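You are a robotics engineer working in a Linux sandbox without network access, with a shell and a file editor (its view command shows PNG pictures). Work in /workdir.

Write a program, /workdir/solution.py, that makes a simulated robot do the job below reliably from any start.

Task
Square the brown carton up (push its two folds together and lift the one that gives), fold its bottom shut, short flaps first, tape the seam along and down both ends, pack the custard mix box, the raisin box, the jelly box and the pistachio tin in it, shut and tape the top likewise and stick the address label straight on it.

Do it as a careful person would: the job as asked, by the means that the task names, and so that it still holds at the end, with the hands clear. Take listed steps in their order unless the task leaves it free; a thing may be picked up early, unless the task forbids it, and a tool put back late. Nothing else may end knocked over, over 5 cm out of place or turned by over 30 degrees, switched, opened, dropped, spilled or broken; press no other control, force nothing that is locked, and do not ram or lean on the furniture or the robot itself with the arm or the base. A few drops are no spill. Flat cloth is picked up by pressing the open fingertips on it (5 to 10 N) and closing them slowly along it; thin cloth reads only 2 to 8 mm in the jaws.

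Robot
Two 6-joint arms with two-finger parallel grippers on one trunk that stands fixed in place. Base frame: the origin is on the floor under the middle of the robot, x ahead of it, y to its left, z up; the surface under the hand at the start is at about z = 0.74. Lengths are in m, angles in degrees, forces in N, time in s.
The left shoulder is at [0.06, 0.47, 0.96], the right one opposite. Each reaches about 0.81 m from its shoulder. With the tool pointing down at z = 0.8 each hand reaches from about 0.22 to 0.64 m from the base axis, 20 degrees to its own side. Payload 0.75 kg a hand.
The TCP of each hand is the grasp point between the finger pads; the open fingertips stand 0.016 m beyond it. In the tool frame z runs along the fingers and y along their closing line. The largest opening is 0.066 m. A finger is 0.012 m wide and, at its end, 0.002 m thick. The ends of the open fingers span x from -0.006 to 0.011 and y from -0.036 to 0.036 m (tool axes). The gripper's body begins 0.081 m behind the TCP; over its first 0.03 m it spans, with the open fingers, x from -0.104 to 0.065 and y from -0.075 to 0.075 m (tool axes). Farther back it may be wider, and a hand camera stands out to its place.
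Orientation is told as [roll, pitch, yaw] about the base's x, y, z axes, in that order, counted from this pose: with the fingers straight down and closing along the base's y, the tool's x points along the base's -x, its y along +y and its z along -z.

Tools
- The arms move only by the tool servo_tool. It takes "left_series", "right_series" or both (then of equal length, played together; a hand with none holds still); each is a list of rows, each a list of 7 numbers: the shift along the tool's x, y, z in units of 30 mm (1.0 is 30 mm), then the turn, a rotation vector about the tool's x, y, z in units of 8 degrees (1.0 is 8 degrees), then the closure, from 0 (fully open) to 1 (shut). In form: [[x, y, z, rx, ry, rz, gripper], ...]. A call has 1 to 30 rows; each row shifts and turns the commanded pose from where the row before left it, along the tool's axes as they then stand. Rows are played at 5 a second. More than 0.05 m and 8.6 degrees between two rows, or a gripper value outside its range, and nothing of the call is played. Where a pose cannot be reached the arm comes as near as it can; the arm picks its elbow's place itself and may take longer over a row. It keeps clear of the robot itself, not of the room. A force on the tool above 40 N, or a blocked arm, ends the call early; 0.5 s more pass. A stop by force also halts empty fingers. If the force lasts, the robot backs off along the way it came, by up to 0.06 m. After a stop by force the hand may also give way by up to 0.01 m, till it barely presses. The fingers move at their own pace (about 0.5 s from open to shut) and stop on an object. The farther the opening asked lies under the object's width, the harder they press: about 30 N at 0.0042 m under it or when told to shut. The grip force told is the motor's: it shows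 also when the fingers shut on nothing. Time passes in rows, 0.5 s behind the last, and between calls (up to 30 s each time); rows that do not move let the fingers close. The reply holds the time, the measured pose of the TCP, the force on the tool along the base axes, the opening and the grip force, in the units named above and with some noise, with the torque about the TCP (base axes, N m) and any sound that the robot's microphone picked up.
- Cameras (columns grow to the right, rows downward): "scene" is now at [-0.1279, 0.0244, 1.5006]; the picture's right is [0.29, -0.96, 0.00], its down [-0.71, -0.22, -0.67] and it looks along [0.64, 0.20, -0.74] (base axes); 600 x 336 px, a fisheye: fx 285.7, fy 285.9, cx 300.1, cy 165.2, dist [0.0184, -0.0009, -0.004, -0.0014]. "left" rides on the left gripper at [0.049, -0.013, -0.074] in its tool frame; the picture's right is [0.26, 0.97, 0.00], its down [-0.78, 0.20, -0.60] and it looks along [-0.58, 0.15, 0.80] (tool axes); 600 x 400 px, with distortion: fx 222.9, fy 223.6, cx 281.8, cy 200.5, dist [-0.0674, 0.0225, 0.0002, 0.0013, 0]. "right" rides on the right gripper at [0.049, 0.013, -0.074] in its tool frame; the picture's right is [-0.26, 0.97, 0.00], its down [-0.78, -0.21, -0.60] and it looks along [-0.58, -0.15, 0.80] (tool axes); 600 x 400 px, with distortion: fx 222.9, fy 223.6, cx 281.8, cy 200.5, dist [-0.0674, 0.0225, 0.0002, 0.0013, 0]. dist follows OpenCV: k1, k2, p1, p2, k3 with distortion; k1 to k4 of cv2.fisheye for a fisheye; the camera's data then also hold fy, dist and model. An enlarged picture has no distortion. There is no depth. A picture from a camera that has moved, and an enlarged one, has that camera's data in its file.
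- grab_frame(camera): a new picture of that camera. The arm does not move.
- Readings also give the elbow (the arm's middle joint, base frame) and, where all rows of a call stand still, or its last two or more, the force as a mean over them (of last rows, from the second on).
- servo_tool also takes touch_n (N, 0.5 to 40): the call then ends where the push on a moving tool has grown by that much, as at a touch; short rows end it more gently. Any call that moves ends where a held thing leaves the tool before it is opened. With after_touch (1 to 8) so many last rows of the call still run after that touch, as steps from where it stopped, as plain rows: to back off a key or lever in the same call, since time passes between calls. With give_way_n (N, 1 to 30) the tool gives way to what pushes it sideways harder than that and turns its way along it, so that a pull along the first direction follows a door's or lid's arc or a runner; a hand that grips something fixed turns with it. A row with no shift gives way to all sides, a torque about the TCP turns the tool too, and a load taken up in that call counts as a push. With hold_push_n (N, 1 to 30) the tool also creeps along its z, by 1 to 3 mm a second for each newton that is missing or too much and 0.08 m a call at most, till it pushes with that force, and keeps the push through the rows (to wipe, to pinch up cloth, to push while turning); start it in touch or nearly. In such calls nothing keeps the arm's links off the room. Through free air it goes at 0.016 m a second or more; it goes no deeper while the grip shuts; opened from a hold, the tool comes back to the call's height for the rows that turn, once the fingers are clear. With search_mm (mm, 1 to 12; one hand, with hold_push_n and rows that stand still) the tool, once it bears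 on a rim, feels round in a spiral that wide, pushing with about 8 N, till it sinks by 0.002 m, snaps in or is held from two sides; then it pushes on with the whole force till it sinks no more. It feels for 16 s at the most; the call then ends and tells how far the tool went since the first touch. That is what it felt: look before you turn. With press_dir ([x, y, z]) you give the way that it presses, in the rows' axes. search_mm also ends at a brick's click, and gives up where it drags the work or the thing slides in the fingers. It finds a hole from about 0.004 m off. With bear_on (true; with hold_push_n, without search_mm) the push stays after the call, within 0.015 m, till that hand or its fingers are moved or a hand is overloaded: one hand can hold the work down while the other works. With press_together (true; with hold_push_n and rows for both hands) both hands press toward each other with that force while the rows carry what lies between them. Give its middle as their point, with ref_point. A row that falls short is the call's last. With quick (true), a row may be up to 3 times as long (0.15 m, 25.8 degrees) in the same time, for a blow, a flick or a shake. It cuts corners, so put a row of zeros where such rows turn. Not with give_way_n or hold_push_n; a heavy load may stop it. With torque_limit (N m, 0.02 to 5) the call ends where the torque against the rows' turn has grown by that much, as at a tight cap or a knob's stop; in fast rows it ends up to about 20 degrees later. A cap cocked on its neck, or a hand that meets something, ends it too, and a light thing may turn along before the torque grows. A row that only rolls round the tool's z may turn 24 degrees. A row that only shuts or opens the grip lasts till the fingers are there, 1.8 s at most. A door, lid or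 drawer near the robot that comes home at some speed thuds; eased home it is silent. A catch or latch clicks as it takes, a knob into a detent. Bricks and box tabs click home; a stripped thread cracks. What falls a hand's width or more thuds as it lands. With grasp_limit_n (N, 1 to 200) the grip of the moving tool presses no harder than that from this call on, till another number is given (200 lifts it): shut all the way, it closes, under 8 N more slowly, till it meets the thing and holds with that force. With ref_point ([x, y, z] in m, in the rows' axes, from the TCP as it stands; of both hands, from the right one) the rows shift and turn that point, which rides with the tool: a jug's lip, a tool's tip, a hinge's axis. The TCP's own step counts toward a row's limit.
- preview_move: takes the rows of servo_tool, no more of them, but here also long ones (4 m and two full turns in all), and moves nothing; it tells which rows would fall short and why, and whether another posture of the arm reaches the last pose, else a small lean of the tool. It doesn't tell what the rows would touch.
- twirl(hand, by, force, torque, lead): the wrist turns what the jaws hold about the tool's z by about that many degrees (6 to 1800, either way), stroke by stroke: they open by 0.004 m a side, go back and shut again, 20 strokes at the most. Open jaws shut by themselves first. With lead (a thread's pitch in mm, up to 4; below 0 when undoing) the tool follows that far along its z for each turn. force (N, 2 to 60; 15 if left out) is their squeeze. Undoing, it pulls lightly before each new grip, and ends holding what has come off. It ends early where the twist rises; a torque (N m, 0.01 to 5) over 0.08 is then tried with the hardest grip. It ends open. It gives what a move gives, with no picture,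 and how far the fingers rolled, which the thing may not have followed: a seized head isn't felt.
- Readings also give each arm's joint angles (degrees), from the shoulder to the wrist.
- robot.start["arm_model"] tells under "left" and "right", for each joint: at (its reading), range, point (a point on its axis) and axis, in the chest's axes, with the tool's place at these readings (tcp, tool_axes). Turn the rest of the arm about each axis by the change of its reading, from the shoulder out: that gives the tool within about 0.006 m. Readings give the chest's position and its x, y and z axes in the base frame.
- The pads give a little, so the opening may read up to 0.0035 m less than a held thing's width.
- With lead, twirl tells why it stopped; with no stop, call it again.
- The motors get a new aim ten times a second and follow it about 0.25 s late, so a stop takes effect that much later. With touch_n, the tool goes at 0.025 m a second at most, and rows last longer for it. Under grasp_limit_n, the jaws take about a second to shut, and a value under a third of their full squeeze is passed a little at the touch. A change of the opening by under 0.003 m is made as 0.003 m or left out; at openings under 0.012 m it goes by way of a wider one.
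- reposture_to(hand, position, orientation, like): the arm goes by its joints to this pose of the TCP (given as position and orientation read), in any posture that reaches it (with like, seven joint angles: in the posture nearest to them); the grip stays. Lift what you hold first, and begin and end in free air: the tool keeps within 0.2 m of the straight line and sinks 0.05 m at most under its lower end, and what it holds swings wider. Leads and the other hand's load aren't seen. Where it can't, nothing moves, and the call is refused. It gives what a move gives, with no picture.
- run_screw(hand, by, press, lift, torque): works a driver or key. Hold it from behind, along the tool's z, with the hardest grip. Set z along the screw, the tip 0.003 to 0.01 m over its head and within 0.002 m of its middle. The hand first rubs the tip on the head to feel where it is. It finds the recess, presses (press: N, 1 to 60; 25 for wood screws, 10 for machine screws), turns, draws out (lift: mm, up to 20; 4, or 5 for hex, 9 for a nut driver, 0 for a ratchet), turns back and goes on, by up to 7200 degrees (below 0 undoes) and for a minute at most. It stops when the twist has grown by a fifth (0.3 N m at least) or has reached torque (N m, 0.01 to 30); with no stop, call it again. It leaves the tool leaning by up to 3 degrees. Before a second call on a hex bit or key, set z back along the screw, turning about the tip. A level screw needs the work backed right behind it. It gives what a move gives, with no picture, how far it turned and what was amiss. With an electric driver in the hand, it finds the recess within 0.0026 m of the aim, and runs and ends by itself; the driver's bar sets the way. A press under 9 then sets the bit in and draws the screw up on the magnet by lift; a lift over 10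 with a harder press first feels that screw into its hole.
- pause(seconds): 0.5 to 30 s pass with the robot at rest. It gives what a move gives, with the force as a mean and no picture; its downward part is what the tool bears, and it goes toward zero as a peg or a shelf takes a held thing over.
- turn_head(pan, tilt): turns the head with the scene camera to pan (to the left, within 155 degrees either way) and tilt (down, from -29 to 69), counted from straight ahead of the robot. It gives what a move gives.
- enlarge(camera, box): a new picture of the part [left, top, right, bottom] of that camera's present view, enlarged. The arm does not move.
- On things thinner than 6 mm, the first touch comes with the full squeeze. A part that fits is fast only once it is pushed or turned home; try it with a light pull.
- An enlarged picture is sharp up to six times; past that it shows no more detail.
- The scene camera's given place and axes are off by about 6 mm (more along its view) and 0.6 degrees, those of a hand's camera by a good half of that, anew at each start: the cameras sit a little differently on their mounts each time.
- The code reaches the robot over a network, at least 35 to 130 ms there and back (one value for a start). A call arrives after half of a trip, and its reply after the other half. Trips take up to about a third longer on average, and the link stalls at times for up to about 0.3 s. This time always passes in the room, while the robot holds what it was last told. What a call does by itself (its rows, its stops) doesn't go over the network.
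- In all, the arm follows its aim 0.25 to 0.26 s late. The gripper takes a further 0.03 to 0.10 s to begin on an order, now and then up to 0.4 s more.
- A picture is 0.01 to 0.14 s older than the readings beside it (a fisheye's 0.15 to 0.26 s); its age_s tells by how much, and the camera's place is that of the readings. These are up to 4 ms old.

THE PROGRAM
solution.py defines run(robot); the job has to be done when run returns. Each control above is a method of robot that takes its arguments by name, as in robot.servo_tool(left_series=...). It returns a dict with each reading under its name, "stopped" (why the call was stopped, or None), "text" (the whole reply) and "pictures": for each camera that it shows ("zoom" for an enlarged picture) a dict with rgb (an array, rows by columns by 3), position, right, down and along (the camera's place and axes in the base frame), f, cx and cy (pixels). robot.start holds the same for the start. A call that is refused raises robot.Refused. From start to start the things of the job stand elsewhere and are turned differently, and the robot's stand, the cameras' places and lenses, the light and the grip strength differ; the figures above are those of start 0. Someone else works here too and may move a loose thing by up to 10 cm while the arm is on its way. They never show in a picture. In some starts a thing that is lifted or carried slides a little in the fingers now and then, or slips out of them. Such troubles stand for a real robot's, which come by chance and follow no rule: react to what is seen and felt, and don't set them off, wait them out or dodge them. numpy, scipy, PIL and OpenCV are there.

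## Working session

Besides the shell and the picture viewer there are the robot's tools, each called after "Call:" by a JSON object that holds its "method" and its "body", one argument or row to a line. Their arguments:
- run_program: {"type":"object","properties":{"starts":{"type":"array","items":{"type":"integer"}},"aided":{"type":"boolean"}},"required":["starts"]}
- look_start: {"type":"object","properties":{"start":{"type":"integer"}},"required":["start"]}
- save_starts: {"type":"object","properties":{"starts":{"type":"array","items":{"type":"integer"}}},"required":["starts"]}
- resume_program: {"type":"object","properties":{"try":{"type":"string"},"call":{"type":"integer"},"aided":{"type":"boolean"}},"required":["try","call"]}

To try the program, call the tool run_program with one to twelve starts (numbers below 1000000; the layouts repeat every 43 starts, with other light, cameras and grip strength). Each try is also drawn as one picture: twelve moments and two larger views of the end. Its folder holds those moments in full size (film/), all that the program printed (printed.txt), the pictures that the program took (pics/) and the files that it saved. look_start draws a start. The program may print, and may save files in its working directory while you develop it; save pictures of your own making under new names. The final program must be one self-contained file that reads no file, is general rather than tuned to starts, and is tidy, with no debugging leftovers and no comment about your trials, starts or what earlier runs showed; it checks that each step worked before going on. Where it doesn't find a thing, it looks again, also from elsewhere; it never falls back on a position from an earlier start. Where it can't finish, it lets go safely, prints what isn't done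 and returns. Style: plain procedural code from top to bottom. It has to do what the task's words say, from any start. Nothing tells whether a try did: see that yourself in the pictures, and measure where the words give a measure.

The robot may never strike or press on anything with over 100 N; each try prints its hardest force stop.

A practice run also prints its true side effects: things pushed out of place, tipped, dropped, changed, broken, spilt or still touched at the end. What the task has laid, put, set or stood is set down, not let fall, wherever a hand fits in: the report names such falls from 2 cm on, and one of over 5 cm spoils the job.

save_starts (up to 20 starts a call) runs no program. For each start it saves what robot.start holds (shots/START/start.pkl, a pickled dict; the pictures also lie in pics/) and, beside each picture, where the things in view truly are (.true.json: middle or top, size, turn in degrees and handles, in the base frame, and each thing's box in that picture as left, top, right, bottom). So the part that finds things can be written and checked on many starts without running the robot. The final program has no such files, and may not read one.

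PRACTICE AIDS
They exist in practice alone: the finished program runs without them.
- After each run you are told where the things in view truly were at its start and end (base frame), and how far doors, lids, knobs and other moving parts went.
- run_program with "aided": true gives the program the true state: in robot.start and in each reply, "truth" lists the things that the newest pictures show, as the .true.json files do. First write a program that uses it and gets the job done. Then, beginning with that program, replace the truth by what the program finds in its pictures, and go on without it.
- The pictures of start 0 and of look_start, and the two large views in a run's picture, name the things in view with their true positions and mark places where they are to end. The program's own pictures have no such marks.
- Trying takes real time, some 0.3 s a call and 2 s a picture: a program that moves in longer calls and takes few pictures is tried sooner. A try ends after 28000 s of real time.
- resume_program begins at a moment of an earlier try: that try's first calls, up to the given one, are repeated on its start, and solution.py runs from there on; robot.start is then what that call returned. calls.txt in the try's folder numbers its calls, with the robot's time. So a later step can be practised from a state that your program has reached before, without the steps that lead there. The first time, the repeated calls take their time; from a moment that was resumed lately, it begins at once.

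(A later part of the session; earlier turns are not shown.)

```bash
cd /workdir && cat s/30_carton.py
```

```text
# ---------------------------------------------------------------- the carton

LENGTH, WIDTH, WALL, FLAP = 0.21, 0.15, 0.106, 0.075
BOTTOM_UP, UPRIGHT, SHUT = WALL + FLAP, WALL + 0.001, 0.003


def carton_shape(numbers, rim, lying=False):
    """The numbers are the place, the shear and the inward angles of the left, right, far and near upper flap.

    A lying carton has its rim towards the robot, and its place is under the middle of that rim.
    """
    middle, along = frame_at(numbers)
    ahead = np.cross(along, Z)
    foot, across, up = (middle + ahead * rim + Z * 0.078, Z, -ahead) if lying else (middle, ahead, Z)
    across = across * cos(numbers[3]) + along * sin(numbers[3])
    shape = [np.array([foot + along * u + across * v + up * w
                       for u in (-0.108, 0.108) for v in (-0.0775, 0.0775) for w in (0.002, rim)])]
    for angle, out, half, side, span, length in zip(
            numbers[4:], (along, -along, across, -across), (0.107, 0.107, 0.077, 0.077),
            (across, across, along, along), (0.0715, 0.0715, 0.103, 0.103), (0.073, 0.073, 0.079, 0.079)):
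        shape.append(np.array([foot + up * rim + out * half + side * span * s + (up * cos(angle) - out * sin(angle)) * r
                               for s in (-1, 1) for r in (0, length)]))
    return [('brown', corners) for corners in shape]


def find_carton(*guesses):
    """The carton, as the best fitting guess of (place, rim, flaps, lying); `flaps` is empty when it is shut."""
    def model(place, rim, flaps, lying):
        return (lambda numbers: carton_shape(numbers, rim + SHUT * (len(flaps) == 0), lying), vec(*place, 0, *flaps),
                [0.01, 0.01, 5, 10 if lying and rim == BOTTOM_UP else 3] + [10] * len(flaps))

    best = guesses[0]
    if len(guesses) > 1:
        best = max(guesses, key=lambda guess: match('scene', *model(*guess), 0.13, guess[0][2] + TURNS)[1])
    (shape_at, guess, spread), (_, rim, flaps, lying) = model(*best), best
    numbers = find('carton', shape_at, guess, spread, least=0.58)
    centre, along = frame_at(numbers)
    state['heap'] = (centre, 0.2, 0.16) if lying else (centre, 0.17, rim + FLAP * bool(len(flaps)))
    state['guesses'] = [(numbers[:3], rim, numbers[4:], lying)]
    state['box'] = {'centre': centre, 'along': along, 'rim': rim, 'place': numbers[:3], 'shear': numbers[3],
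                    'flaps': numbers[4:], 'open': (numbers[6:] < 45).any(), 'lying': lying, 'shape': shape_at(numbers)}
    return state['box']


def expect(place, rim, flaps=(0, 0, 0, 0), lying=False):
    """Notes how the next deed should leave the carton."""
    state['guesses'].append((place, rim, flaps, lying))


def find_again():
    """The carton, as it was last seen or as it is expected."""
    return find_carton(*state['guesses'])


def check_unmoved(what, shape):
    if not lies_at([close_up(grab('scene'), shape)], shape):
        raise RuntimeError(f'the {what} is no longer where it was')


def leaning(towards, degrees, x):
    """Tool axes with the fingers down and the hand leaning towards a level direction."""
    return tool_axes(-Z * cos(degrees) - towards * sin(degrees), x)


def find_flat(near):
    """Place of the flat carton, with its heading pointing away from the printed wall."""
    place = find_thing('carton', near)
    picture = close_up(grab('scene'), flat_shape(place))
    middle, along = frame_at(place, TABLE + 0.008)
    u, v = np.meshgrid(np.arange(0.05, 0.15, 0.001), np.arange(-0.035, 0.035, 0.001))
    walls = [sample(picture['value'], project(picture, middle + side * along * u[..., None] + np.cross(along, Z) * v[..., None]))
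             for side in (-1, 1)]
    ink = [np.nanmean(np.abs(np.diff(np.log(wall + 0.02)))) for wall in walls]
    print('ink', np.round(ink, 4))
    place = place + vec(0, 0, 180 * (ink[1] > ink[0]))
    return measure([picture], flat_shape, place, (0.01, 0.01, 5))[0]


def carry_flat(place, goal):
    """Takes the flat carton between the fingertips, by two opposite edges, and slides it towards the goal."""
    turn = wrap(goal[2] - place[2])
    quarters = np.round((90 - np.clip(turn / 2, -40, 40) - place[2]) / 90)
    first, half = wrap(place[2] + 90 * quarters), 0.13 if quarters % 2 else 0.18
    turn = np.clip(first + turn, 42, 138) - first
    shift = np.append(goal[:2] - place[:2], turn)
    at_thin_fold = {0: 'left', 2: 'right'}.get(quarters % 4)
    aside = np.clip(0.27 - place[0] + half * abs(cos(first)) + 0.03, 0, 0.07)

    def hands(share, out=0.0, up=0.0, force=0.0):
        middle, across = frame_at(vec(*place[:2], first) + shift * share, TABLE + up)
        ahead = np.cross(across, Z)
        poses = {hand: in_reach(hand, middle + ahead * aside + across * SIDE[hand] * (half + 0.002 + out)
                                + Z * (0.002 if hand == at_thin_fold else 0.005), tool_axes(-Z, -ahead)) for hand in HANDS}
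        return dict(poses, push={hand: -(across * SIDE[hand] + Z * 0.3 * (hand == at_thin_fold)) * force for hand in HANDS})

    arms['left']['grip'] = arms['right']['grip'] = 1.0
    swing(**hands(0, 0.012, 0.12))
    move(**hands(0, 0.012, 0.025), speed=0.02)
    settle(*HANDS)
    if lies_at([close_up(grab('scene'), flat_shape(place))], flat_shape(place)):
        move(**hands(0, 0.012), speed=0.008, free=False)
        for share in np.linspace(0, 1, 2 + int(abs(turn) / 15)):
            move(**hands(share, force=6), speed=0.008, turn=3, free=False)
            brief(f'carry {share:.1f} {T("back wall")["centre"]} {T("inside")["yaw"]}')
            if np.linalg.norm(read_pose('left')[0] - read_pose('right')[0]) < 2 * half - 0.008:
                break
        move(**hands(share, 0.012), speed=0.006, free=False)
    move(shifted('left', Z * 0.14), shifted('right', Z * 0.14), speed=0.02)


def goods_edge():
    return min(shape_of(name, state['places'][name])[0][1][:, 1].min() for name in GOODS)


def fold_travel(place):
    """How far the left fold has to go to the right while the carton rises, to leave the left hand room."""
    middle, along = frame_at(place)
    return np.clip((middle + along * 0.18)[1] - min(-0.04, goods_edge() - 0.175), 0.03, 0.125)


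def room_at(place):
    """The least gap that the flat carton and the hands at its folds would have at that place."""
    middle, along = frame_at(place)
    solids = [corners[::len(corners) // 16 + 1] for name in (*GOODS, 'tape gun') for _, corners in shape_of(name, state['places'][name])]
    points = np.vstack([np.linspace(corners[:, None], corners[None], 5).reshape(-1, 3) for corners in solids]) - middle
    u, v = points @ along, np.abs(points @ np.cross(along, Z))
    gaps = [np.maximum(np.abs(u - centre) - length, v - width).min() for centre, length, width in ((-0.04, 0.29, 0.03), (0.01, 0.2, 0.14))]
    foot = middle + along * (0.18 - fold_travel(place))
    return min(*gaps, 0.712 - np.linalg.norm((foot - shoulder('left'))[:2]))


def lay_ready():
    """Brings the flat carton to where both hands can work on it. Gives its place."""
    goal = max((vec(x, y, angle) for x in np.arange(0.36, 0.42, 0.01) for y in np.arange(-0.26, -0.04, 0.01) for angle in range(81, 104, 4)),
               key=lambda place: min(room_at(place), 0.018) - np.abs(place - (0.395, -0.12, 93)) @ (0.03, 0.01, 0.0002))
    place = state['places']['carton']
    for _ in range(7):
        place = find_flat(place)
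        print('flat', place, room_at(place), 'goal', goal, room_at(goal))
        if (np.abs(wrap(place - goal)) < (0.025, 0.04, 11)).all() and room_at(place) > min(room_at(goal), 0.014) - 0.009:
            return place
        carry_flat(place, goal)
        park(*HANDS)
        place = goal
    raise RuntimeError('the flat carton cannot be brought into place')


def square_up(place):
    """Pushes the two folds together, lifts the right one and bends the tube past square."""
    middle, along = frame_at(place)
    ahead, travel = np.cross(along, Z), fold_travel(place)
    left_fold, right_fold = middle + along * 0.18, middle - along * 0.18

    def left_at(point, tilt=22):
        return in_reach('left', point, leaning(along, tilt, -ahead))

    def right_at(point, tilt=35):
        return point, leaning(-along, tilt, -ahead)

    def beside_folds(height):
        return left_at(left_fold + along * 0.012 + Z * height), right_at(right_fold - along * 0.012 + Z * (height + level))

    def squeeze(angle, force, share=0.0, left_tilt=22, right_tilt=35):
        """Gives how far apart the fingertips are then."""
        foot = left_fold - along * travel * share
        rise = (Z * sin(angle) - along * cos(angle)) * np.interp(angle, (30, 55), (0, 0.008))
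        fold = foot - along * (LENGTH + WIDTH * cos(angle)) + Z * (np.interp(angle, (9, 45), (level, 0.006)) + WIDTH * sin(angle))
        move(left_at(foot + rise + along * 0.002 + Z * 0.001, left_tilt), right_at(fold, right_tilt),
             speed=0.008 if angle else 0.004, free=False,
             push={'left': -along * force - Z * (2 + 0.2 * force) * (angle < 25), 'right': unit(foot - fold) * force})
        span = np.linalg.norm(read_pose('left')[0] - read_pose('right')[0])
        LAST.clear(); brief(f'sq {angle} {force} w={wall()} span={span*1000:.0f}')
        return span

    arms['left']['grip'] = arms['right']['grip'] = 1.0
    level = 0.006
    swing(*beside_folds(0.15))
    move(*beside_folds(0.018))
    check_unmoved('carton', flat_shape(place))
    for level, force in ((0.006, 14), (0.004, 17), (0.008, 20)):
        move(*beside_folds(0.001), speed=0.008, free=False)
        squeeze(0, 3)
        flat = squeeze(0, force)
        if min(flat, squeeze(9, force)) < 0.352:
            raise RuntimeError('a fingertip has slipped off its fold')
        squeeze(20, force - 3)
        if squeeze(30, force - 5, 0, 22, 40) < flat - 0.007:
            break
        move(shifted('left', along * 0.012), shifted('right', -along * 0.03), speed=0.008, free=False)
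    else:
        raise RuntimeError('the fold does not give')
    for stage in ((45, 6, 0.1, 22, 45), (54, 4, 0.45, 24, 48), (62, 4, 0.75, 30, 50), (75, 3, 0.95, 44, 50),
                  (90, 3, 1, 46, 40), (98, 3, 1, 46, 30)):
        squeeze(*stage)
    corner = left_fold - along * (travel + LENGTH) + Z * 0.004

    def lean_on(angle, force):
        move(right=right_at(corner + WIDTH * (Z * sin(angle) - along * cos(angle)), 15), speed=0.01,
             push={'right': unit(along * 0.25 - Z) * force}, free=False)

    lean_on(100, 8)
    move(left=[shifted('left', along * 0.06 + Z * 0.08), left_at(corner + along * 0.41 + Z * 0.25)], speed=0.02)
    for angle in (110, 122, 134):
        lean_on(angle, 5)
    pause(10)
    for angle in (120, 105, 97):
        lean_on(angle, 1)
    move(right=shifted('right', Z * 0.03), speed=0.008)
    move(right=shifted('right', Z * 0.1))


def stand_up(box, goal):
    """Takes the open carton by the long flap that ends up on the far side, and stands it at the goal."""
    along, ahead = box['along'], np.cross(box['along'], Z)
    turn = wrap(goal[2] - box['place'][2])
    middle, goal_along = frame_at(goal)
    last_edge = middle - np.cross(goal_along, Z) * WIDTH / 2
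    if box['lying']:
        first_edge = box['centre'] + along * WIDTH / 2 * sin(box['shear']) + ahead * box['rim']
        stages = [(angle, 1 - cos(angle), min(1, angle / 60), lift)
                  for angle, lift in zip(range(0, 91, 10), (0, 0, 0.005, 0.01, 0.012, 0.012, 0.012, 0.012, 0.01, 0.006))]
    else:
        first_edge = box['centre'] - ahead * WIDTH / 2
        stages = [(90, 0, 0, 0), (90, 0, 0, 0.006), (90, 1, 1, 0.006)]

    def grasp(angle, shifted_by, turned_by, lift, back=0.0):
        side = rot(Z, turn * turned_by) @ along
        tube = rot(side, angle) @ np.column_stack([np.cross(side, Z), side, Z])
        hinge = first_edge + (last_edge - first_edge) * shifted_by + tube @ vec(-box['rim'], 0, WIDTH + 0.005)
        fingers = rot(side, max(18, angle + 2)) @ np.cross(side, Z)
        return hinge + Z * lift - fingers * (0.019 + back), tool_axes(fingers, -side)

    arms['right']['grip'] = 0.0
    swing(right=grasp(*stages[0][:3], 0.1 * box['lying'], 0.095))
    move(right=grasp(*stages[0], 0.095), speed=0.02)
    check_unmoved('carton', box['shape'])
    move(right=grasp(*stages[0]), speed=0.015)
    pinch_card('right')
    move(right=[grasp(*stage) for stage in stages[1:]], speed=0.015, turn=5)
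    move(right=grasp(90, 1, 1, -0.002), speed=0.004, free=False)
    jaws(right=0)
    move(right=shifted('right', Z * 0.09), speed=0.02)


def pinch_card(hand):
    jaws(**{hand: 1}, grasp_limit_n=200)
    brief(f'pinch {read_gap(hand)}')
    if not 0.0012 < read_gap(hand) < 0.006:
        raise RuntimeError('the fingers have missed the flap')


def box_point(box, u, v, z):
    """A point by its place along the seam, across it and over the rim."""
    return box['centre'] + box['along'] * u + np.cross(box['along'], Z) * v + Z * (box['rim'] + z)


def fold_short_flaps(box):
    """Folds both short flaps in at once, and leaves the open right hand on the two of them."""
    along = box['along']
    ahead = np.cross(along, Z)
    aside = rot(Z, 4) @ along

    def left(angle, radius, v=0.0, out=0.0):
        u = LENGTH / 2 + 0.005 * cos(angle) - radius * sin(angle) + out
        return box_point(box, u, v, radius * cos(angle) - 0.002), leaning(aside, 55, -aside)

    def right(angle, v=0.0, out=0.0, radius=0.068):
        u = 0.033 - LENGTH / 2 - 0.003 * cos(angle) + (radius + 0.003) * sin(angle) - out
        return box_point(box, u, v, radius * cos(angle) - 0.002), tool_axes(-Z, -ahead)

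    arms['left']['grip'], arms['right']['grip'] = 1.0, 0.0
    swing(left(0, 0.13, out=0.03), right(0, out=0.025, radius=0.13))
    check_unmoved('carton', box['shape'])
    move(left(0, 0.06, out=0.02), right(0, out=0.02, radius=0.064), speed=0.015)
    settle(*HANDS)
    for left_angle, radius, right_angle, v in ((0, 0.06, 0, 0), (20, 0.06, 20, 0), (45, 0.056, 40, 0), (70, 0.05, 55, 0.015),
                                               (97, 0.045, 70, 0.03), (97, 0.045, 94, 0.03)):
        force = 3.0 * (left_angle > 0)
        move(left(left_angle, radius, -v), right(right_angle, v), speed=0.006, free=False,
             push={'left': (-along * cos(left_angle) - Z * sin(left_angle)) * force * 1.2,
                   'right': (along * cos(right_angle) - Z * sin(right_angle)) * force})
        brief(f'{left_angle} {fl(box)}')
    move(left=[shifted('left', along * 0.01 + Z * 0.03), shifted('left', along * 0.09 + Z * 0.06)], speed=0.015)
    brief(fl(box))


def fold_long_flaps(box):
    """Turns the near flap over the short ones, folds the far one and leaves the open right hand on the seam."""
    along = box['along']
    ahead = np.cross(along, Z)

    def pinch(angle, back=0.0):
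        up = Z * cos(angle) + ahead * sin(angle)
        fingers = -up * cos(75) - along * sin(75)
        return box_point(box, 0.064, -WIDTH / 2 - 0.002, 0) + up * 0.046 - fingers * back, tool_axes(fingers, -up)

    def astride(z):
        return box_point(box, -0.005, 0, z), leaning(-along, 15, along)

    def far(angle, radius, lean, out=0.0):
        tip = box_point(box, -0.005, WIDTH / 2 + 0.004 - radius * sin(angle) + out, radius * cos(angle) + 0.002 * sin(angle))
        return tip - (ahead * cos(lean) - Z * sin(lean)) * 0.033, rot(along, lean) @ astride(0)[1]

    arms['left']['grip'] = 0.0
    far_open, near_open = box['flaps'][2:]
    swing(left=pinch(near_open, 0.08), flipped=['left'])
    settle('left')
    move(left=pinch(near_open), speed=0.015)
    pinch_card('left')
    move(left=[pinch(angle) for angle in np.linspace(near_open, 56, 7)], turn=4, free=False)
    brief(f'{fl(box)}')
    move(right=[shifted('right', Z * 0.11), far(far_open, 0.1, 0, 0.02), far(far_open, 0.06, 15, 0.02)], speed=0.02)
    brief(fl(box))
    for angle, radius, lean in ((far_open, 0.06, 15), (far_open / 2 + 8, 0.06, 15), (15, 0.062, 15), (30, 0.062, 15), (42, 0.062, 15), (52, 0.057, 8)):
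        force = (-ahead * cos(angle) - Z * sin(angle)) * 6.2 * (angle > far_open)
        move(arms['left']['aim'], far(angle, radius, lean), speed=0.006, free=False,
             push={'left': -force * vec(1, 1, 0) - Z * 6, 'right': force - Z * 2 * (angle > 10)})
        LAST.clear(); brief(f'{angle} {fl(box)}')
    move(arms['left']['aim'], astride(0.034), speed=0.006, free=False, push={'right': -Z * 8 - ahead * 3, 'left': ahead * 2})
    LAST.clear(); brief(fl(box))
    jaws(left=0.65)
    move(left=pinch(52, 0.1), speed=0.015)
    brief(fl(box))
    move(right=astride(0.002), speed=0.006, free=False, push={'right': -Z * 16})
    brief(fl(box))


def take_over_seam(box):
    """The open left hand holds both long flaps down, and the right one lets go."""
    def astride(z, out=0.0):
        return box_point(box, 0.07 + out, 0, z), leaning(box['along'], 42, box['along'])

    arms['left']['grip'] = 0.0
    swing(left=astride(0.06, 0.06))
    move(left=astride(0.02), speed=0.02)
    move(left=astride(0.003), speed=0.006, free=False, push={'left': -Z * 14})
    arms['left']['holds'] = 'flaps'
    move(right=shifted('right', Z * 0.01), speed=0.005, free=False)
    move(right=shifted('right', Z * 0.06 - box['along'] * 0.04), speed=0.02)


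def slide(box, goal):
    """Slides the standing carton between the open hands, each astride one of two opposite corners."""
    turn = wrap(goal[2] - box['place'][2])
    height = box['rim'] - 0.035

    def hands(share, out=0.0, up=0.0, force=0.0):
        along = rot(Z, turn * share) @ box['along']
        middle = box['centre'] + (frame_at(goal)[0] - box['centre']) * share + Z * (height + up)
        corner = along * 0.11 + np.cross(along, Z) * 0.077
        way = rot(Z, -45) @ along
        tips = corner + way * (out - 0.033)
        return {'left': in_reach('left', middle + tips + along * up, leaning(way, 55, way)),
                'right': in_reach('right', middle - tips, leaning(-way, 17, -way)),
                'push': {'left': -unit(corner) * force, 'right': unit(corner) * force}}

    arms['left']['grip'] = arms['right']['grip'] = 0.0
    swing(**hands(0, 0.045, 0.07))
    check_unmoved('carton', box['shape'])
    move(**hands(0, 0.045), speed=0.02)
    move(**hands(0, force=3), speed=0.008, free=False)
    for share in (0.25, 0.5, 0.75, 1):
        move(**hands(share, force=3), speed=0.01, turn=3, free=False, wait=int(share))
        brief(fl(box))
    move(**hands(1, 0.045), speed=0.012, free=False)
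    move(**hands(1, 0.045, 0.07))


def tip_over(box):
    """Lays the carton on its far wall: the left hand presses its foot down, the right one leads its near top edge."""
    along = box['along']
    ahead = np.cross(along, Z)
    foot = box['centre'] + ahead * 0.077

    def astride(angle, back=0.0):
        skew = 30 + angle * 0.38
        tips = ahead * (0.033 * cos(skew) - 0.154) + Z * (0.185 - 0.033 * sin(skew)) - along * 0.015
        lean = rot(along, angle - skew)
        return foot + rot(along, angle) @ tips + lean @ Z * (0.002 + back), lean @ leaning(-along, 50, along)

    def press(angle, up=0.0):
        tip = along * 0.025 - ahead * 0.018 + Z * (0.185 + up)
        return foot + rot(along, angle) @ tip, leaning(along, 45, along)

    arms['left']['grip'], arms['right']['grip'] = 0.85, 0.0
    swing(press(0, 0.05), astride(0, 0.07))
    check_unmoved('carton', box['shape'])
    move(press(0, 0.015), astride(0, 0.01), speed=0.01)
    move(left=press(0), speed=0.005, free=False, push={'left': -Z * 6})
    for angle in (6, 12, 18, 24):
        move(press(angle), astride(angle), speed=0.006, free=False, wait=0,
             push={'left': rot(along, angle) @ -Z * (6 - angle / 8)})
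    move(left=[press(24, 0.03), shifted('left', along * 0.15 + Z * 0.08 - ahead * 0.06)], speed=0.02)
    for angle in range(30, 91, 10):
        move(right=astride(angle), speed=0.01, turn=4, free=False, wait=0)
    move(right=shifted('right', Z * 0.05 + ahead * 0.01), speed=0.01)
    move(right=shifted('right', Z * 0.04 - ahead * 0.12))


def spread_flaps(box):
    """Bends both long flaps outwards, so that a hand fits between them."""
    along = box['along']
    ahead = np.cross(along, Z)

    def hands(angle, inside=0.0, up=0.0, force=0.0):
        v, z = WIDTH / 2 - 0.004 + 0.06 * sin(angle) - inside, 0.06 * cos(angle) + 0.003 * sin(angle) + up
        return {'left': (box_point(box, 0.066 + up, v, z), leaning(along, 43, along)),
                'right': (box_point(box, 0.06, -v, z), leaning(-along, 20, along)),
                'push': {hand: (ahead * SIDE[hand] * cos(angle) - Z * sin(angle)) * force for hand in HANDS}}

    arms['left']['grip'] = arms['right']['grip'] = 1.0
    swing(**hands(0, 0.02, 0.06))
    check_unmoved('carton', box['shape'])
    move(**hands(0, 0.02), speed=0.015)
    for angle in (0, 20, 40, 58):
        move(**hands(angle, force=3 * (angle > 0)), speed=0.008, free=False)
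        brief(f'{angle} {fl(box)}')
    pause(8)
    move(**hands(25, 0.02), speed=0.01, free=False)
    move(**hands(25, 0.02, 0.08))
    brief(fl(box))
```

```bash
cd /workdir && cat s/40_tape.py s/50_pack.py
```

```text
# ---------------------------------------------------------------- taping
# The gun's axes: x from the handle to the roller, z along the roll's axle.

ROLLER, GUN_GRIP = vec(0.1415, -0.0505, 0), vec(-0.04, -0.017, -0.019)
GUN_HAND = leaning(-X, 4, X)
GUN_WAY = vec(0.38, -0.47, TABLE + 0.3)
GUN_OUTLINE = np.array([(x, y, z) for x, y in ((0.15, -0.06), (0.08, 0.04), (0.03, 0.062), (-0.153, -0.03))
                        for z in (-0.029, 0.029)])


def held_gun(numbers):
    """The gun's middle and axes in the tool's axes, from how it has turned and slid in the fingers."""
    axes = GUN_HAND.T @ Rotation.from_rotvec(np.radians(numbers[:3])).as_matrix()
    return -axes @ (GUN_GRIP + numbers[3:]), axes


def gun_grip(place):
    middle, axes = vec(place[0], place[1], TABLE + 0.029), rot(Z, place[2])
    tips = middle + axes @ GUN_GRIP
    for skew in (0, 3, -3, 6, -6, 9, -9, 12, -12):
        hand = rot(Z, skew) @ axes @ GUN_HAND
        postures = [solve('right', (tips + Z * up, hand)) for up in (0, 0.1, 0.2)]
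        if all(allowed(q) and abs(q[5] - postures[0][5]) < 90 and abs(q[5]) < 167 for q in postures):
            return tips, hand
    raise RuntimeError('the tape gun lies out of reach')


def on_gun_way(tips, axes):
    """The pose half way between the gun's place and the carton, with the wrist rolled as at the gun's place."""
    return GUN_WAY, rot(Z, -heading(tips - shoulder('right'))) @ axes


def take_gun():
    """Lifts the gun in a light grip, so that its nose sinks till the handle lies against the hand."""
    place = state['places']['tape gun'] if state['gun_home'] is None else find_thing('tape gun')
    arms['right']['grip'] = 0.0
    for _ in range(6):
        tips, axes = gun_grip(place)
        swing(right=(tips + Z * 0.11, axes), wait=3)
        near = sight('right', lying_gun, place, (0.01, 0.01, 5), 0.06, place[2] + np.arange(-30, 31, 6))
        if near is None:
            park('right')
            place = find_thing('tape gun', place)
            continue
        place, before = near, tips
        tips, axes = gun_grip(place)
        if np.linalg.norm(tips - before) > 0.02 or abs(solve('right', (tips, axes))[5] - arms['right']['joints'][5]) > 30:
            continue
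        move(right=(tips + Z * 0.05, axes), speed=0.015)
        settle('right')
        if lies_at([grab('right')], lying_gun(place)) and move(right=(tips, axes), speed=0.006, touch_n=8):
            jaws(right=1, grasp_limit_n=14)
            brief(f'gun {read_gap("right")} {state["reply"]["right_finger_force"]}')
            if 0.016 < read_gap('right') < 0.028:
                state['gun_home'] = place if state['gun_home'] is None else state['gun_home']
                hold_gun(vec(0, 47, 0, 0, 0, 0))
                move(right=(tips + Z * 0.02, axes), speed=0.005)
                move(right=(tips + Z * 0.155, axes), speed=0.015)
                jaws(right=1, grasp_limit_n=200)
                brief(f'gun {read_gap("right")} {state["reply"]["right_finger_force"]}')
                move(right=[(tips + Z * 0.2, axes), on_gun_way(tips, axes)], speed=0.02)
                return
            jaws(right=0)
        move(right=shifted('right', Z * 0.08), speed=0.015)
    raise RuntimeError('the tape gun cannot be picked up')


def hold_gun(numbers):
    middle, axes = held_gun(numbers)
    state['gun'] = numbers
    arms['right'].update(holds='tape gun', point=middle + axes @ ROLLER, load=middle + GUN_OUTLINE @ axes.T)


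def measure_gun():
    """Sees how the gun sits in the fingers."""
    tips, hand = read_pose('right')

    def shape_at(numbers):
        middle, axes = held_gun(numbers)
        return gun_shape(tips + hand @ middle, hand @ axes)

    pictures = [close_up(grab('scene'), shape_at(state['gun'])), grab('right')]
    spread = (2, 8, 2, 0.006, 0.001, 0.004)
    numbers, share, count = max((measure(pictures, shape_at, state['gun'] + vec(0, more, 0, 0, 0, 0), spread)
                                 for more in (-10, 0, 10)), key=lambda found: found[2])
    for p in pictures: seen(p, shape_at, numbers, share, count)
    if share < 0.35 or not 35 < numbers[1] < 60:
        raise RuntimeError('the tape gun does not sit right in the hand')
    hold_gun(numbers)


def gun_at(box, u, z, lean):
    """The hand's pose with the roller over the seam and the handle leaning along it."""
    down = -Z * cos(lean) - box['along'] * sin(lean)
    axle = np.cross(Z, box['along'])
    axes = np.column_stack([down, np.cross(axle, down), axle]) @ held_gun(state['gun'])[1].T
    return box_point(box, u, 0, z) - axes @ arms['right']['point'], axes


def roller_place(box):
    """Where the roller is: along the seam, across it and over the rim."""
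    tips, axes = read_pose('right')
    offset = tips + axes @ arms['right']['point'] - box_point(box, 0, 0, 0)
    return vec(offset @ box['along'], offset @ np.cross(box['along'], Z), offset[2])


def roll(box, u, z, lean, push=np.zeros(3), speed=0.006):
    """Leads the roller there, steering it back to the seam, and gives the sounds that were heard."""
    state['heard'] = ''
    tips, axes = gun_at(box, u, z, lean)
    move(right=(tips + np.cross(box['along'], Z) * state['steer'], axes), speed=speed, free=False, push={'right': push})
    state['steer'] = np.clip(state['steer'] - 0.5 * roller_place(box)[1], -0.01, 0.01)
    gun_note(f'{u} {z} {state["heard"]} {ints(roller_place(box)*1000)} g{read_gap("right")*1000:.1f}')
    return state['heard']


def lay_along(box, *stages):
    """Rolls over the top, by (place, lean). Where no tape comes off the roll, it goes back and presses harder."""
    for (start, first_lean), (end, lean) in zip(stages, stages[1:]):
        for force in (12, 16, 20):
            if 'rip' in roll(box, end, 0.015, lean, box['along'] * (end < 0) - Z * force):
                break
            roll(box, end, 0.022, lean)
            roll(box, start, 0.022, first_lean)
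            roll(box, start, 0.015, first_lean, -Z * (force + 4))
        else:
            raise RuntimeError('the tape does not stick to the seam')


def hold_corner(box):
    """The left hand makes way for the gun and presses on the far left corner instead."""
    way = rot(Z, -47) @ box['along']

    def corner(z, out=0.0):
        return box_point(box, 0.06, 0.06, z) + way * out, leaning(way, 62, way)

    back_off('left', 0.018)
    arms['left']['grip'] = 0.8
    move(left=[corner(0.03, 0.03), corner(0.015)], speed=0.015)
    move(left=corner(0.004), speed=0.005, free=False, push={'left': -Z * 12})


def back_off(hand, distance):
    """Takes the load off the fingertips and draws them back."""
    move(**{hand: arms[hand]['aim']}, free=False)
    move(**{hand: shifted(hand, unit(Z * 0.5 - arms[hand]['aim'][1][:, 2]) * distance)}, speed=0.006, free=False)


def dab(box, end, z, lean, force):
    """Presses the roller anew on an end wall, which sticks the tape better than rolling does."""
    roll(box, 0.124 * end, z, lean)
    return roll(box, 0.122 * end, z, lean, -box['along'] * end * force, 0.004)


def lay_on_end(box, end, heights, lean):
    """Rolls over an end wall from height to height, again and harder while too little tape comes off the roll."""
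    heard = ''
    for force in (8, 10, 12):
        for z in heights:
            if z != heights[0]:
                heard += roll(box, 0.122 * end, z, lean, -box['along'] * end * 6)
            heard += dab(box, end, z, lean, force)
        if heard.count('rip') >= 2:
            return heard
    raise RuntimeError('the tape does not stick to the end of the carton')


def tape_right_end(box):
    along = box['along']
    swing(right=gun_at(box, -0.21, 0.03, -20), turn=8, wait=3)
    measure_gun()
    gun_note('hang')
    move(right=gun_at(box, -0.14, -0.044, -55), speed=0.02)
    settle('right')
    state['steer'] = 0.0
    lay_on_end(box, -1, (-0.044, -0.022, 0), -55)
    for u, z, lean, push in ((-0.118, 0.016, -38, along * 4), (-0.1, 0.026, -20, along),
                             (-0.096, 0.024, -10, along), (-0.096, 0.015, -5, along * 2 - Z * 11)):
        roll(box, u, z, lean, push)
    lay_along(box, (-0.096, -5), (-0.062, 0), (-0.03, 0))


def tape_left_end(box):
    along = box['along']
    lay_along(box, (-0.03, 0), (0.01, 10), (0.045, 15), (0.08, 22))
    for u, z, lean, force in ((0.092, 0.015, 35, 7), (0.106, 0.012, 52, 4), (0.122, 0, 62, 2)):
        roll(box, u, z, lean, -Z * force)
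    for top in (-0.008, -0.014, -0.02, -0.026):
        roll(box, 0.126, top, 69)
        if roller_place(box)[2] < -0.005:
            break
    heard = lay_on_end(box, 1, (top, top - 0.017, top - 0.034), 69)
    for lean, force in ((56, 6), (46, 6), (41, 7), (36, 8), (31, 9), (36, 11), (26, 11)):
        if 'snap' not in heard:
            heard = (dab(box, 1, top - 0.04, lean, force) if force > 7 else
                     roll(box, 0.122, top - 0.038, lean, -along * force, 0.004))
    if 'snap' not in heard:
        raise RuntimeError('the tape is not cut')
    roll(box, 0.145, top - 0.034, 42)
    move(right=[gun_at(box, 0.16, 0.04, 25), gun_at(box, 0.1, 0.1, 0), gun_at(box, -0.2, 0.1, -10)], speed=0.02)


def put_gun_back():
    """Sets the gun's nose on the table and lowers the handle."""
    tips, axes = gun_grip(state['gun_home'])
    forward = unit(axes[:, 0] * vec(1, 1, 0))
    nose = vec(*(tips + forward * 0.19)[:2], TABLE)

    def lowered(angle, up=0.0):
        return nose + rot(np.cross(Z, forward), angle) @ (tips - nose) + Z * up, axes

    swing(right=on_gun_way(tips, axes), turn=8)
    move(right=lowered(50, 0.03))
    move(right=[lowered(angle) for angle in (50, 40, 30, 20, 10, 0)], speed=0.01, free=False)
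    release('right')
    state['places']['tape gun'], state['gun_home'] = state['gun_home'], None
    move(right=shifted('right', Z * 0.13))


def covered(picture, points, across):
    """Whether tape, which is deeper in colour than the card beside it, lies on both sides of these points."""
    beside, on = (np.array([sample(picture['saturation'], project(picture, points + across * v)) for v in (-far, far)])
                  for far in (0.055, 0.006))
    print('  tape', np.round(np.nanmedian(beside), 2), np.round(on.min(0), 1))
    return (on > 1.18 * np.nanmedian(beside)).mean() > 0.85


def is_taped(box):
    """Looks along the seam and at the left end with the head, and at the right end with the right hand."""
    across = np.cross(box['along'], Z)
    seam = np.linspace(box_point(box, -0.1, 0, SHUT), box_point(box, 0.1, 0, SHUT), 14)
    left, right = (np.linspace(box_point(box, u, 0, -0.004), box_point(box, u, 0, -0.028), 5) for u in (0.108, -0.108))
    picture = close_up(grab('scene'), box['shape'])
    arms['right']['grip'] = 0.0
    swing(right=looking_at('right', right[-1] - Z * 0.05, unit(Z * 1.3 - box['along']), 0.3, box['along']), wait=3)
    seen_from_right = grab('right')
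    park('right')
    return covered(picture, seam, across) & covered(picture, left, across) & covered(seen_from_right, right, across)
# ---------------------------------------------------------------- packing

HANDOVER = vec(0.29, -0.035, 0, TABLE)
FLOOR = TABLE + 0.008


def roomiest(hand, poses):
    """Of several poses, the one that leaves the joints most room."""
    def room(pose):
        joints = solve(hand, pose)
        if joints is None:
            return -999
        return min((joints - JOINT_LOW).min(), (JOINT_HIGH - joints).min(), 40) - abs(joints[5]) / 100
    return max(poses, key=room)


def goods_grip(name, numbers, side, lean):
    """The hand over a thing at (x, y, heading, foot), with its camera towards that side."""
    return frame_at(numbers, numbers[3] + goods_size(name)[2] - 0.016)[0], leaning(-side, lean, side)


def take_goods(hand, name, numbers, lean):
    """Looks, picks the thing up and lifts it a little."""
    def shape_at(numbers):
        return goods_shape(name, numbers, numbers[3])

    def grip(numbers):
        along = frame_at(numbers)[1]
        sides = (X, -X, Y, -Y)[:2 if lean else 4] if 'tin' in name else (along, -along)
        return roomiest(hand, [goods_grip(name, numbers, side, lean) for side in sides])

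    spread, headings = (0.01, 0.01, 5, 0.005), range(0, 180, 10)
    for _ in range(6):
        place, axes = grip(numbers)
        arms[hand]['grip'] = 0.0
        swing(**{hand: (place + Z * 0.07, axes)}, wait=3)
        near = sight(hand, shape_at, numbers, spread, 0.06, headings)
        if near is None:
            park(hand)
            numbers = find(name, shape_at, numbers, (0.01, 0.01, 5, 0.0001), headings=headings)
            continue
        numbers, before = near, place
        place, axes = grip(numbers)
        if np.linalg.norm(place - before) > 0.02 or np.linalg.norm(rotvec(axes.T @ arms[hand]['aim'][1])) > 25:
            continue
        move(**{hand: (place + Z * 0.028, axes)}, speed=0.015)
        settle(hand)
        if lies_at([grab(hand)], shape_at(numbers)) and move(**{hand: (place, axes)}, speed=0.006, touch_n=8):
            jaws(**{hand: 1}, grasp_limit_n=10)
            brief(f'take {name} {read_gap(hand)}')
            place, axes = read_pose(hand)
            held = (shape_at(numbers)[0][1] - place) @ axes
            if abs(read_gap(hand) - goods_size(name)[1]) < 0.006:
                arms[hand].update(holds=name, load=held)
                move(**{hand: shifted(hand, Z * 0.03)}, speed=0.01)
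                return
            release(hand)
        move(**{hand: shifted(hand, Z * 0.07)}, speed=0.015)
    raise RuntimeError(f'the {name} cannot be picked up')


def set_down(hand, pose, height):
    """Lowers what the hand holds from that height till it stands, lets go and rises again."""
    place, axes = pose
    swing(**{hand: (place + Z * height, axes)})
    settle(hand)
    brief(f'over {read_gap(hand)}')
    if not move(**{hand: (place + Z * 0.012, axes)}, speed=0.006, touch_n=8):
        brief('touched')
        if read_pose(hand)[0][2] > place[2] + 0.025:
            raise RuntimeError(f"the {arms[hand]['holds']} has not come down in its place")
        move(**{hand: shifted(hand, -Z * 0.004)}, speed=0.004, free=False)
    else:
        move(**{hand: (place - Z * 0.001, axes)}, speed=0.004, free=False)
    brief('down')
    release(hand)
    move(**{hand: (place + Z * height, axes)}, speed=0.015)


def hand_over(hand, name):
    """Sets the thing down where both hands reach it."""
    lean = 10 * (hand == 'right')
    set_down(hand, roomiest(hand, [goods_grip(name, HANDOVER, side, lean) for side in (X, -X)]), 0.06)
    state['goods'][name] = HANDOVER
    park(hand)


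def is_packed(box, name, foot):
    """Looks into the carton with the right hand."""
    arms['right']['grip'] = 0.0
    swing(right=looking_at('right', box_point(box, 0, 0, -0.05), Z, 0.3, -box['along']), wait=3)
    score, place = search(grab('right'), lambda place: goods_shape(name, place, FLOOR + foot), box['centre'], 0.09, range(0, 180, 15))[0]
    print('packed?', name, round(score, 2), place)
    park('right')
    return score > 0.3


def find_dropped(name):
    """Seeks a thing that has slipped out of the fingers; it may have landed on its side."""
    def shape_at(numbers):
        return goods_shape(name, numbers, numbers[3])

    def fits(on_side):
        state['on_side'] = on_side
        return match('scene', shape_at, state['goods'][name], spread, 0.2, headings)[1] + 0.1 * (name not in on_side)

    spread, headings = (0.01, 0.01, 5, 0.0001), range(0, 180, 10)
    if 'tin' not in name:
        state['on_side'] = max(state['on_side'] - {name}, state['on_side'] | {name}, key=fits)
    state['goods'][name] = find(name, shape_at, state['goods'][name], spread, 0.2, headings)


def pack(name):
    """Puts the thing into that end of the carton which is less full."""
    box = bring_to(BENCH)
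    end = min(state['stacks'], key=state['stacks'].get)
    foot = state['stacks'][end]
    if name not in state['dropped'] or not is_packed(box, name, foot):
        if name in state['dropped']:
            find_dropped(name)
            state['dropped'].remove(name)
        if state['goods'][name][1] > 0:
            take_goods('left', name, state['goods'][name], 0)
            hand_over('left', name)
        take_goods('right', name, state['goods'][name], 10)
        inside = vec(*box_point(box, 0.046 * end, 0, 0)[:2], 0, FLOOR + foot)
        set_down('right', goods_grip(name, inside, box['along'] * end, 10), 0.21 - foot)
        if not is_packed(box, name, foot):
            state['dropped'].add(name)
            raise RuntimeError(f'the {name} is not seen in the carton')
    state['stacks'][end] += goods_size(name)[2]
    print(inbox(name))
```

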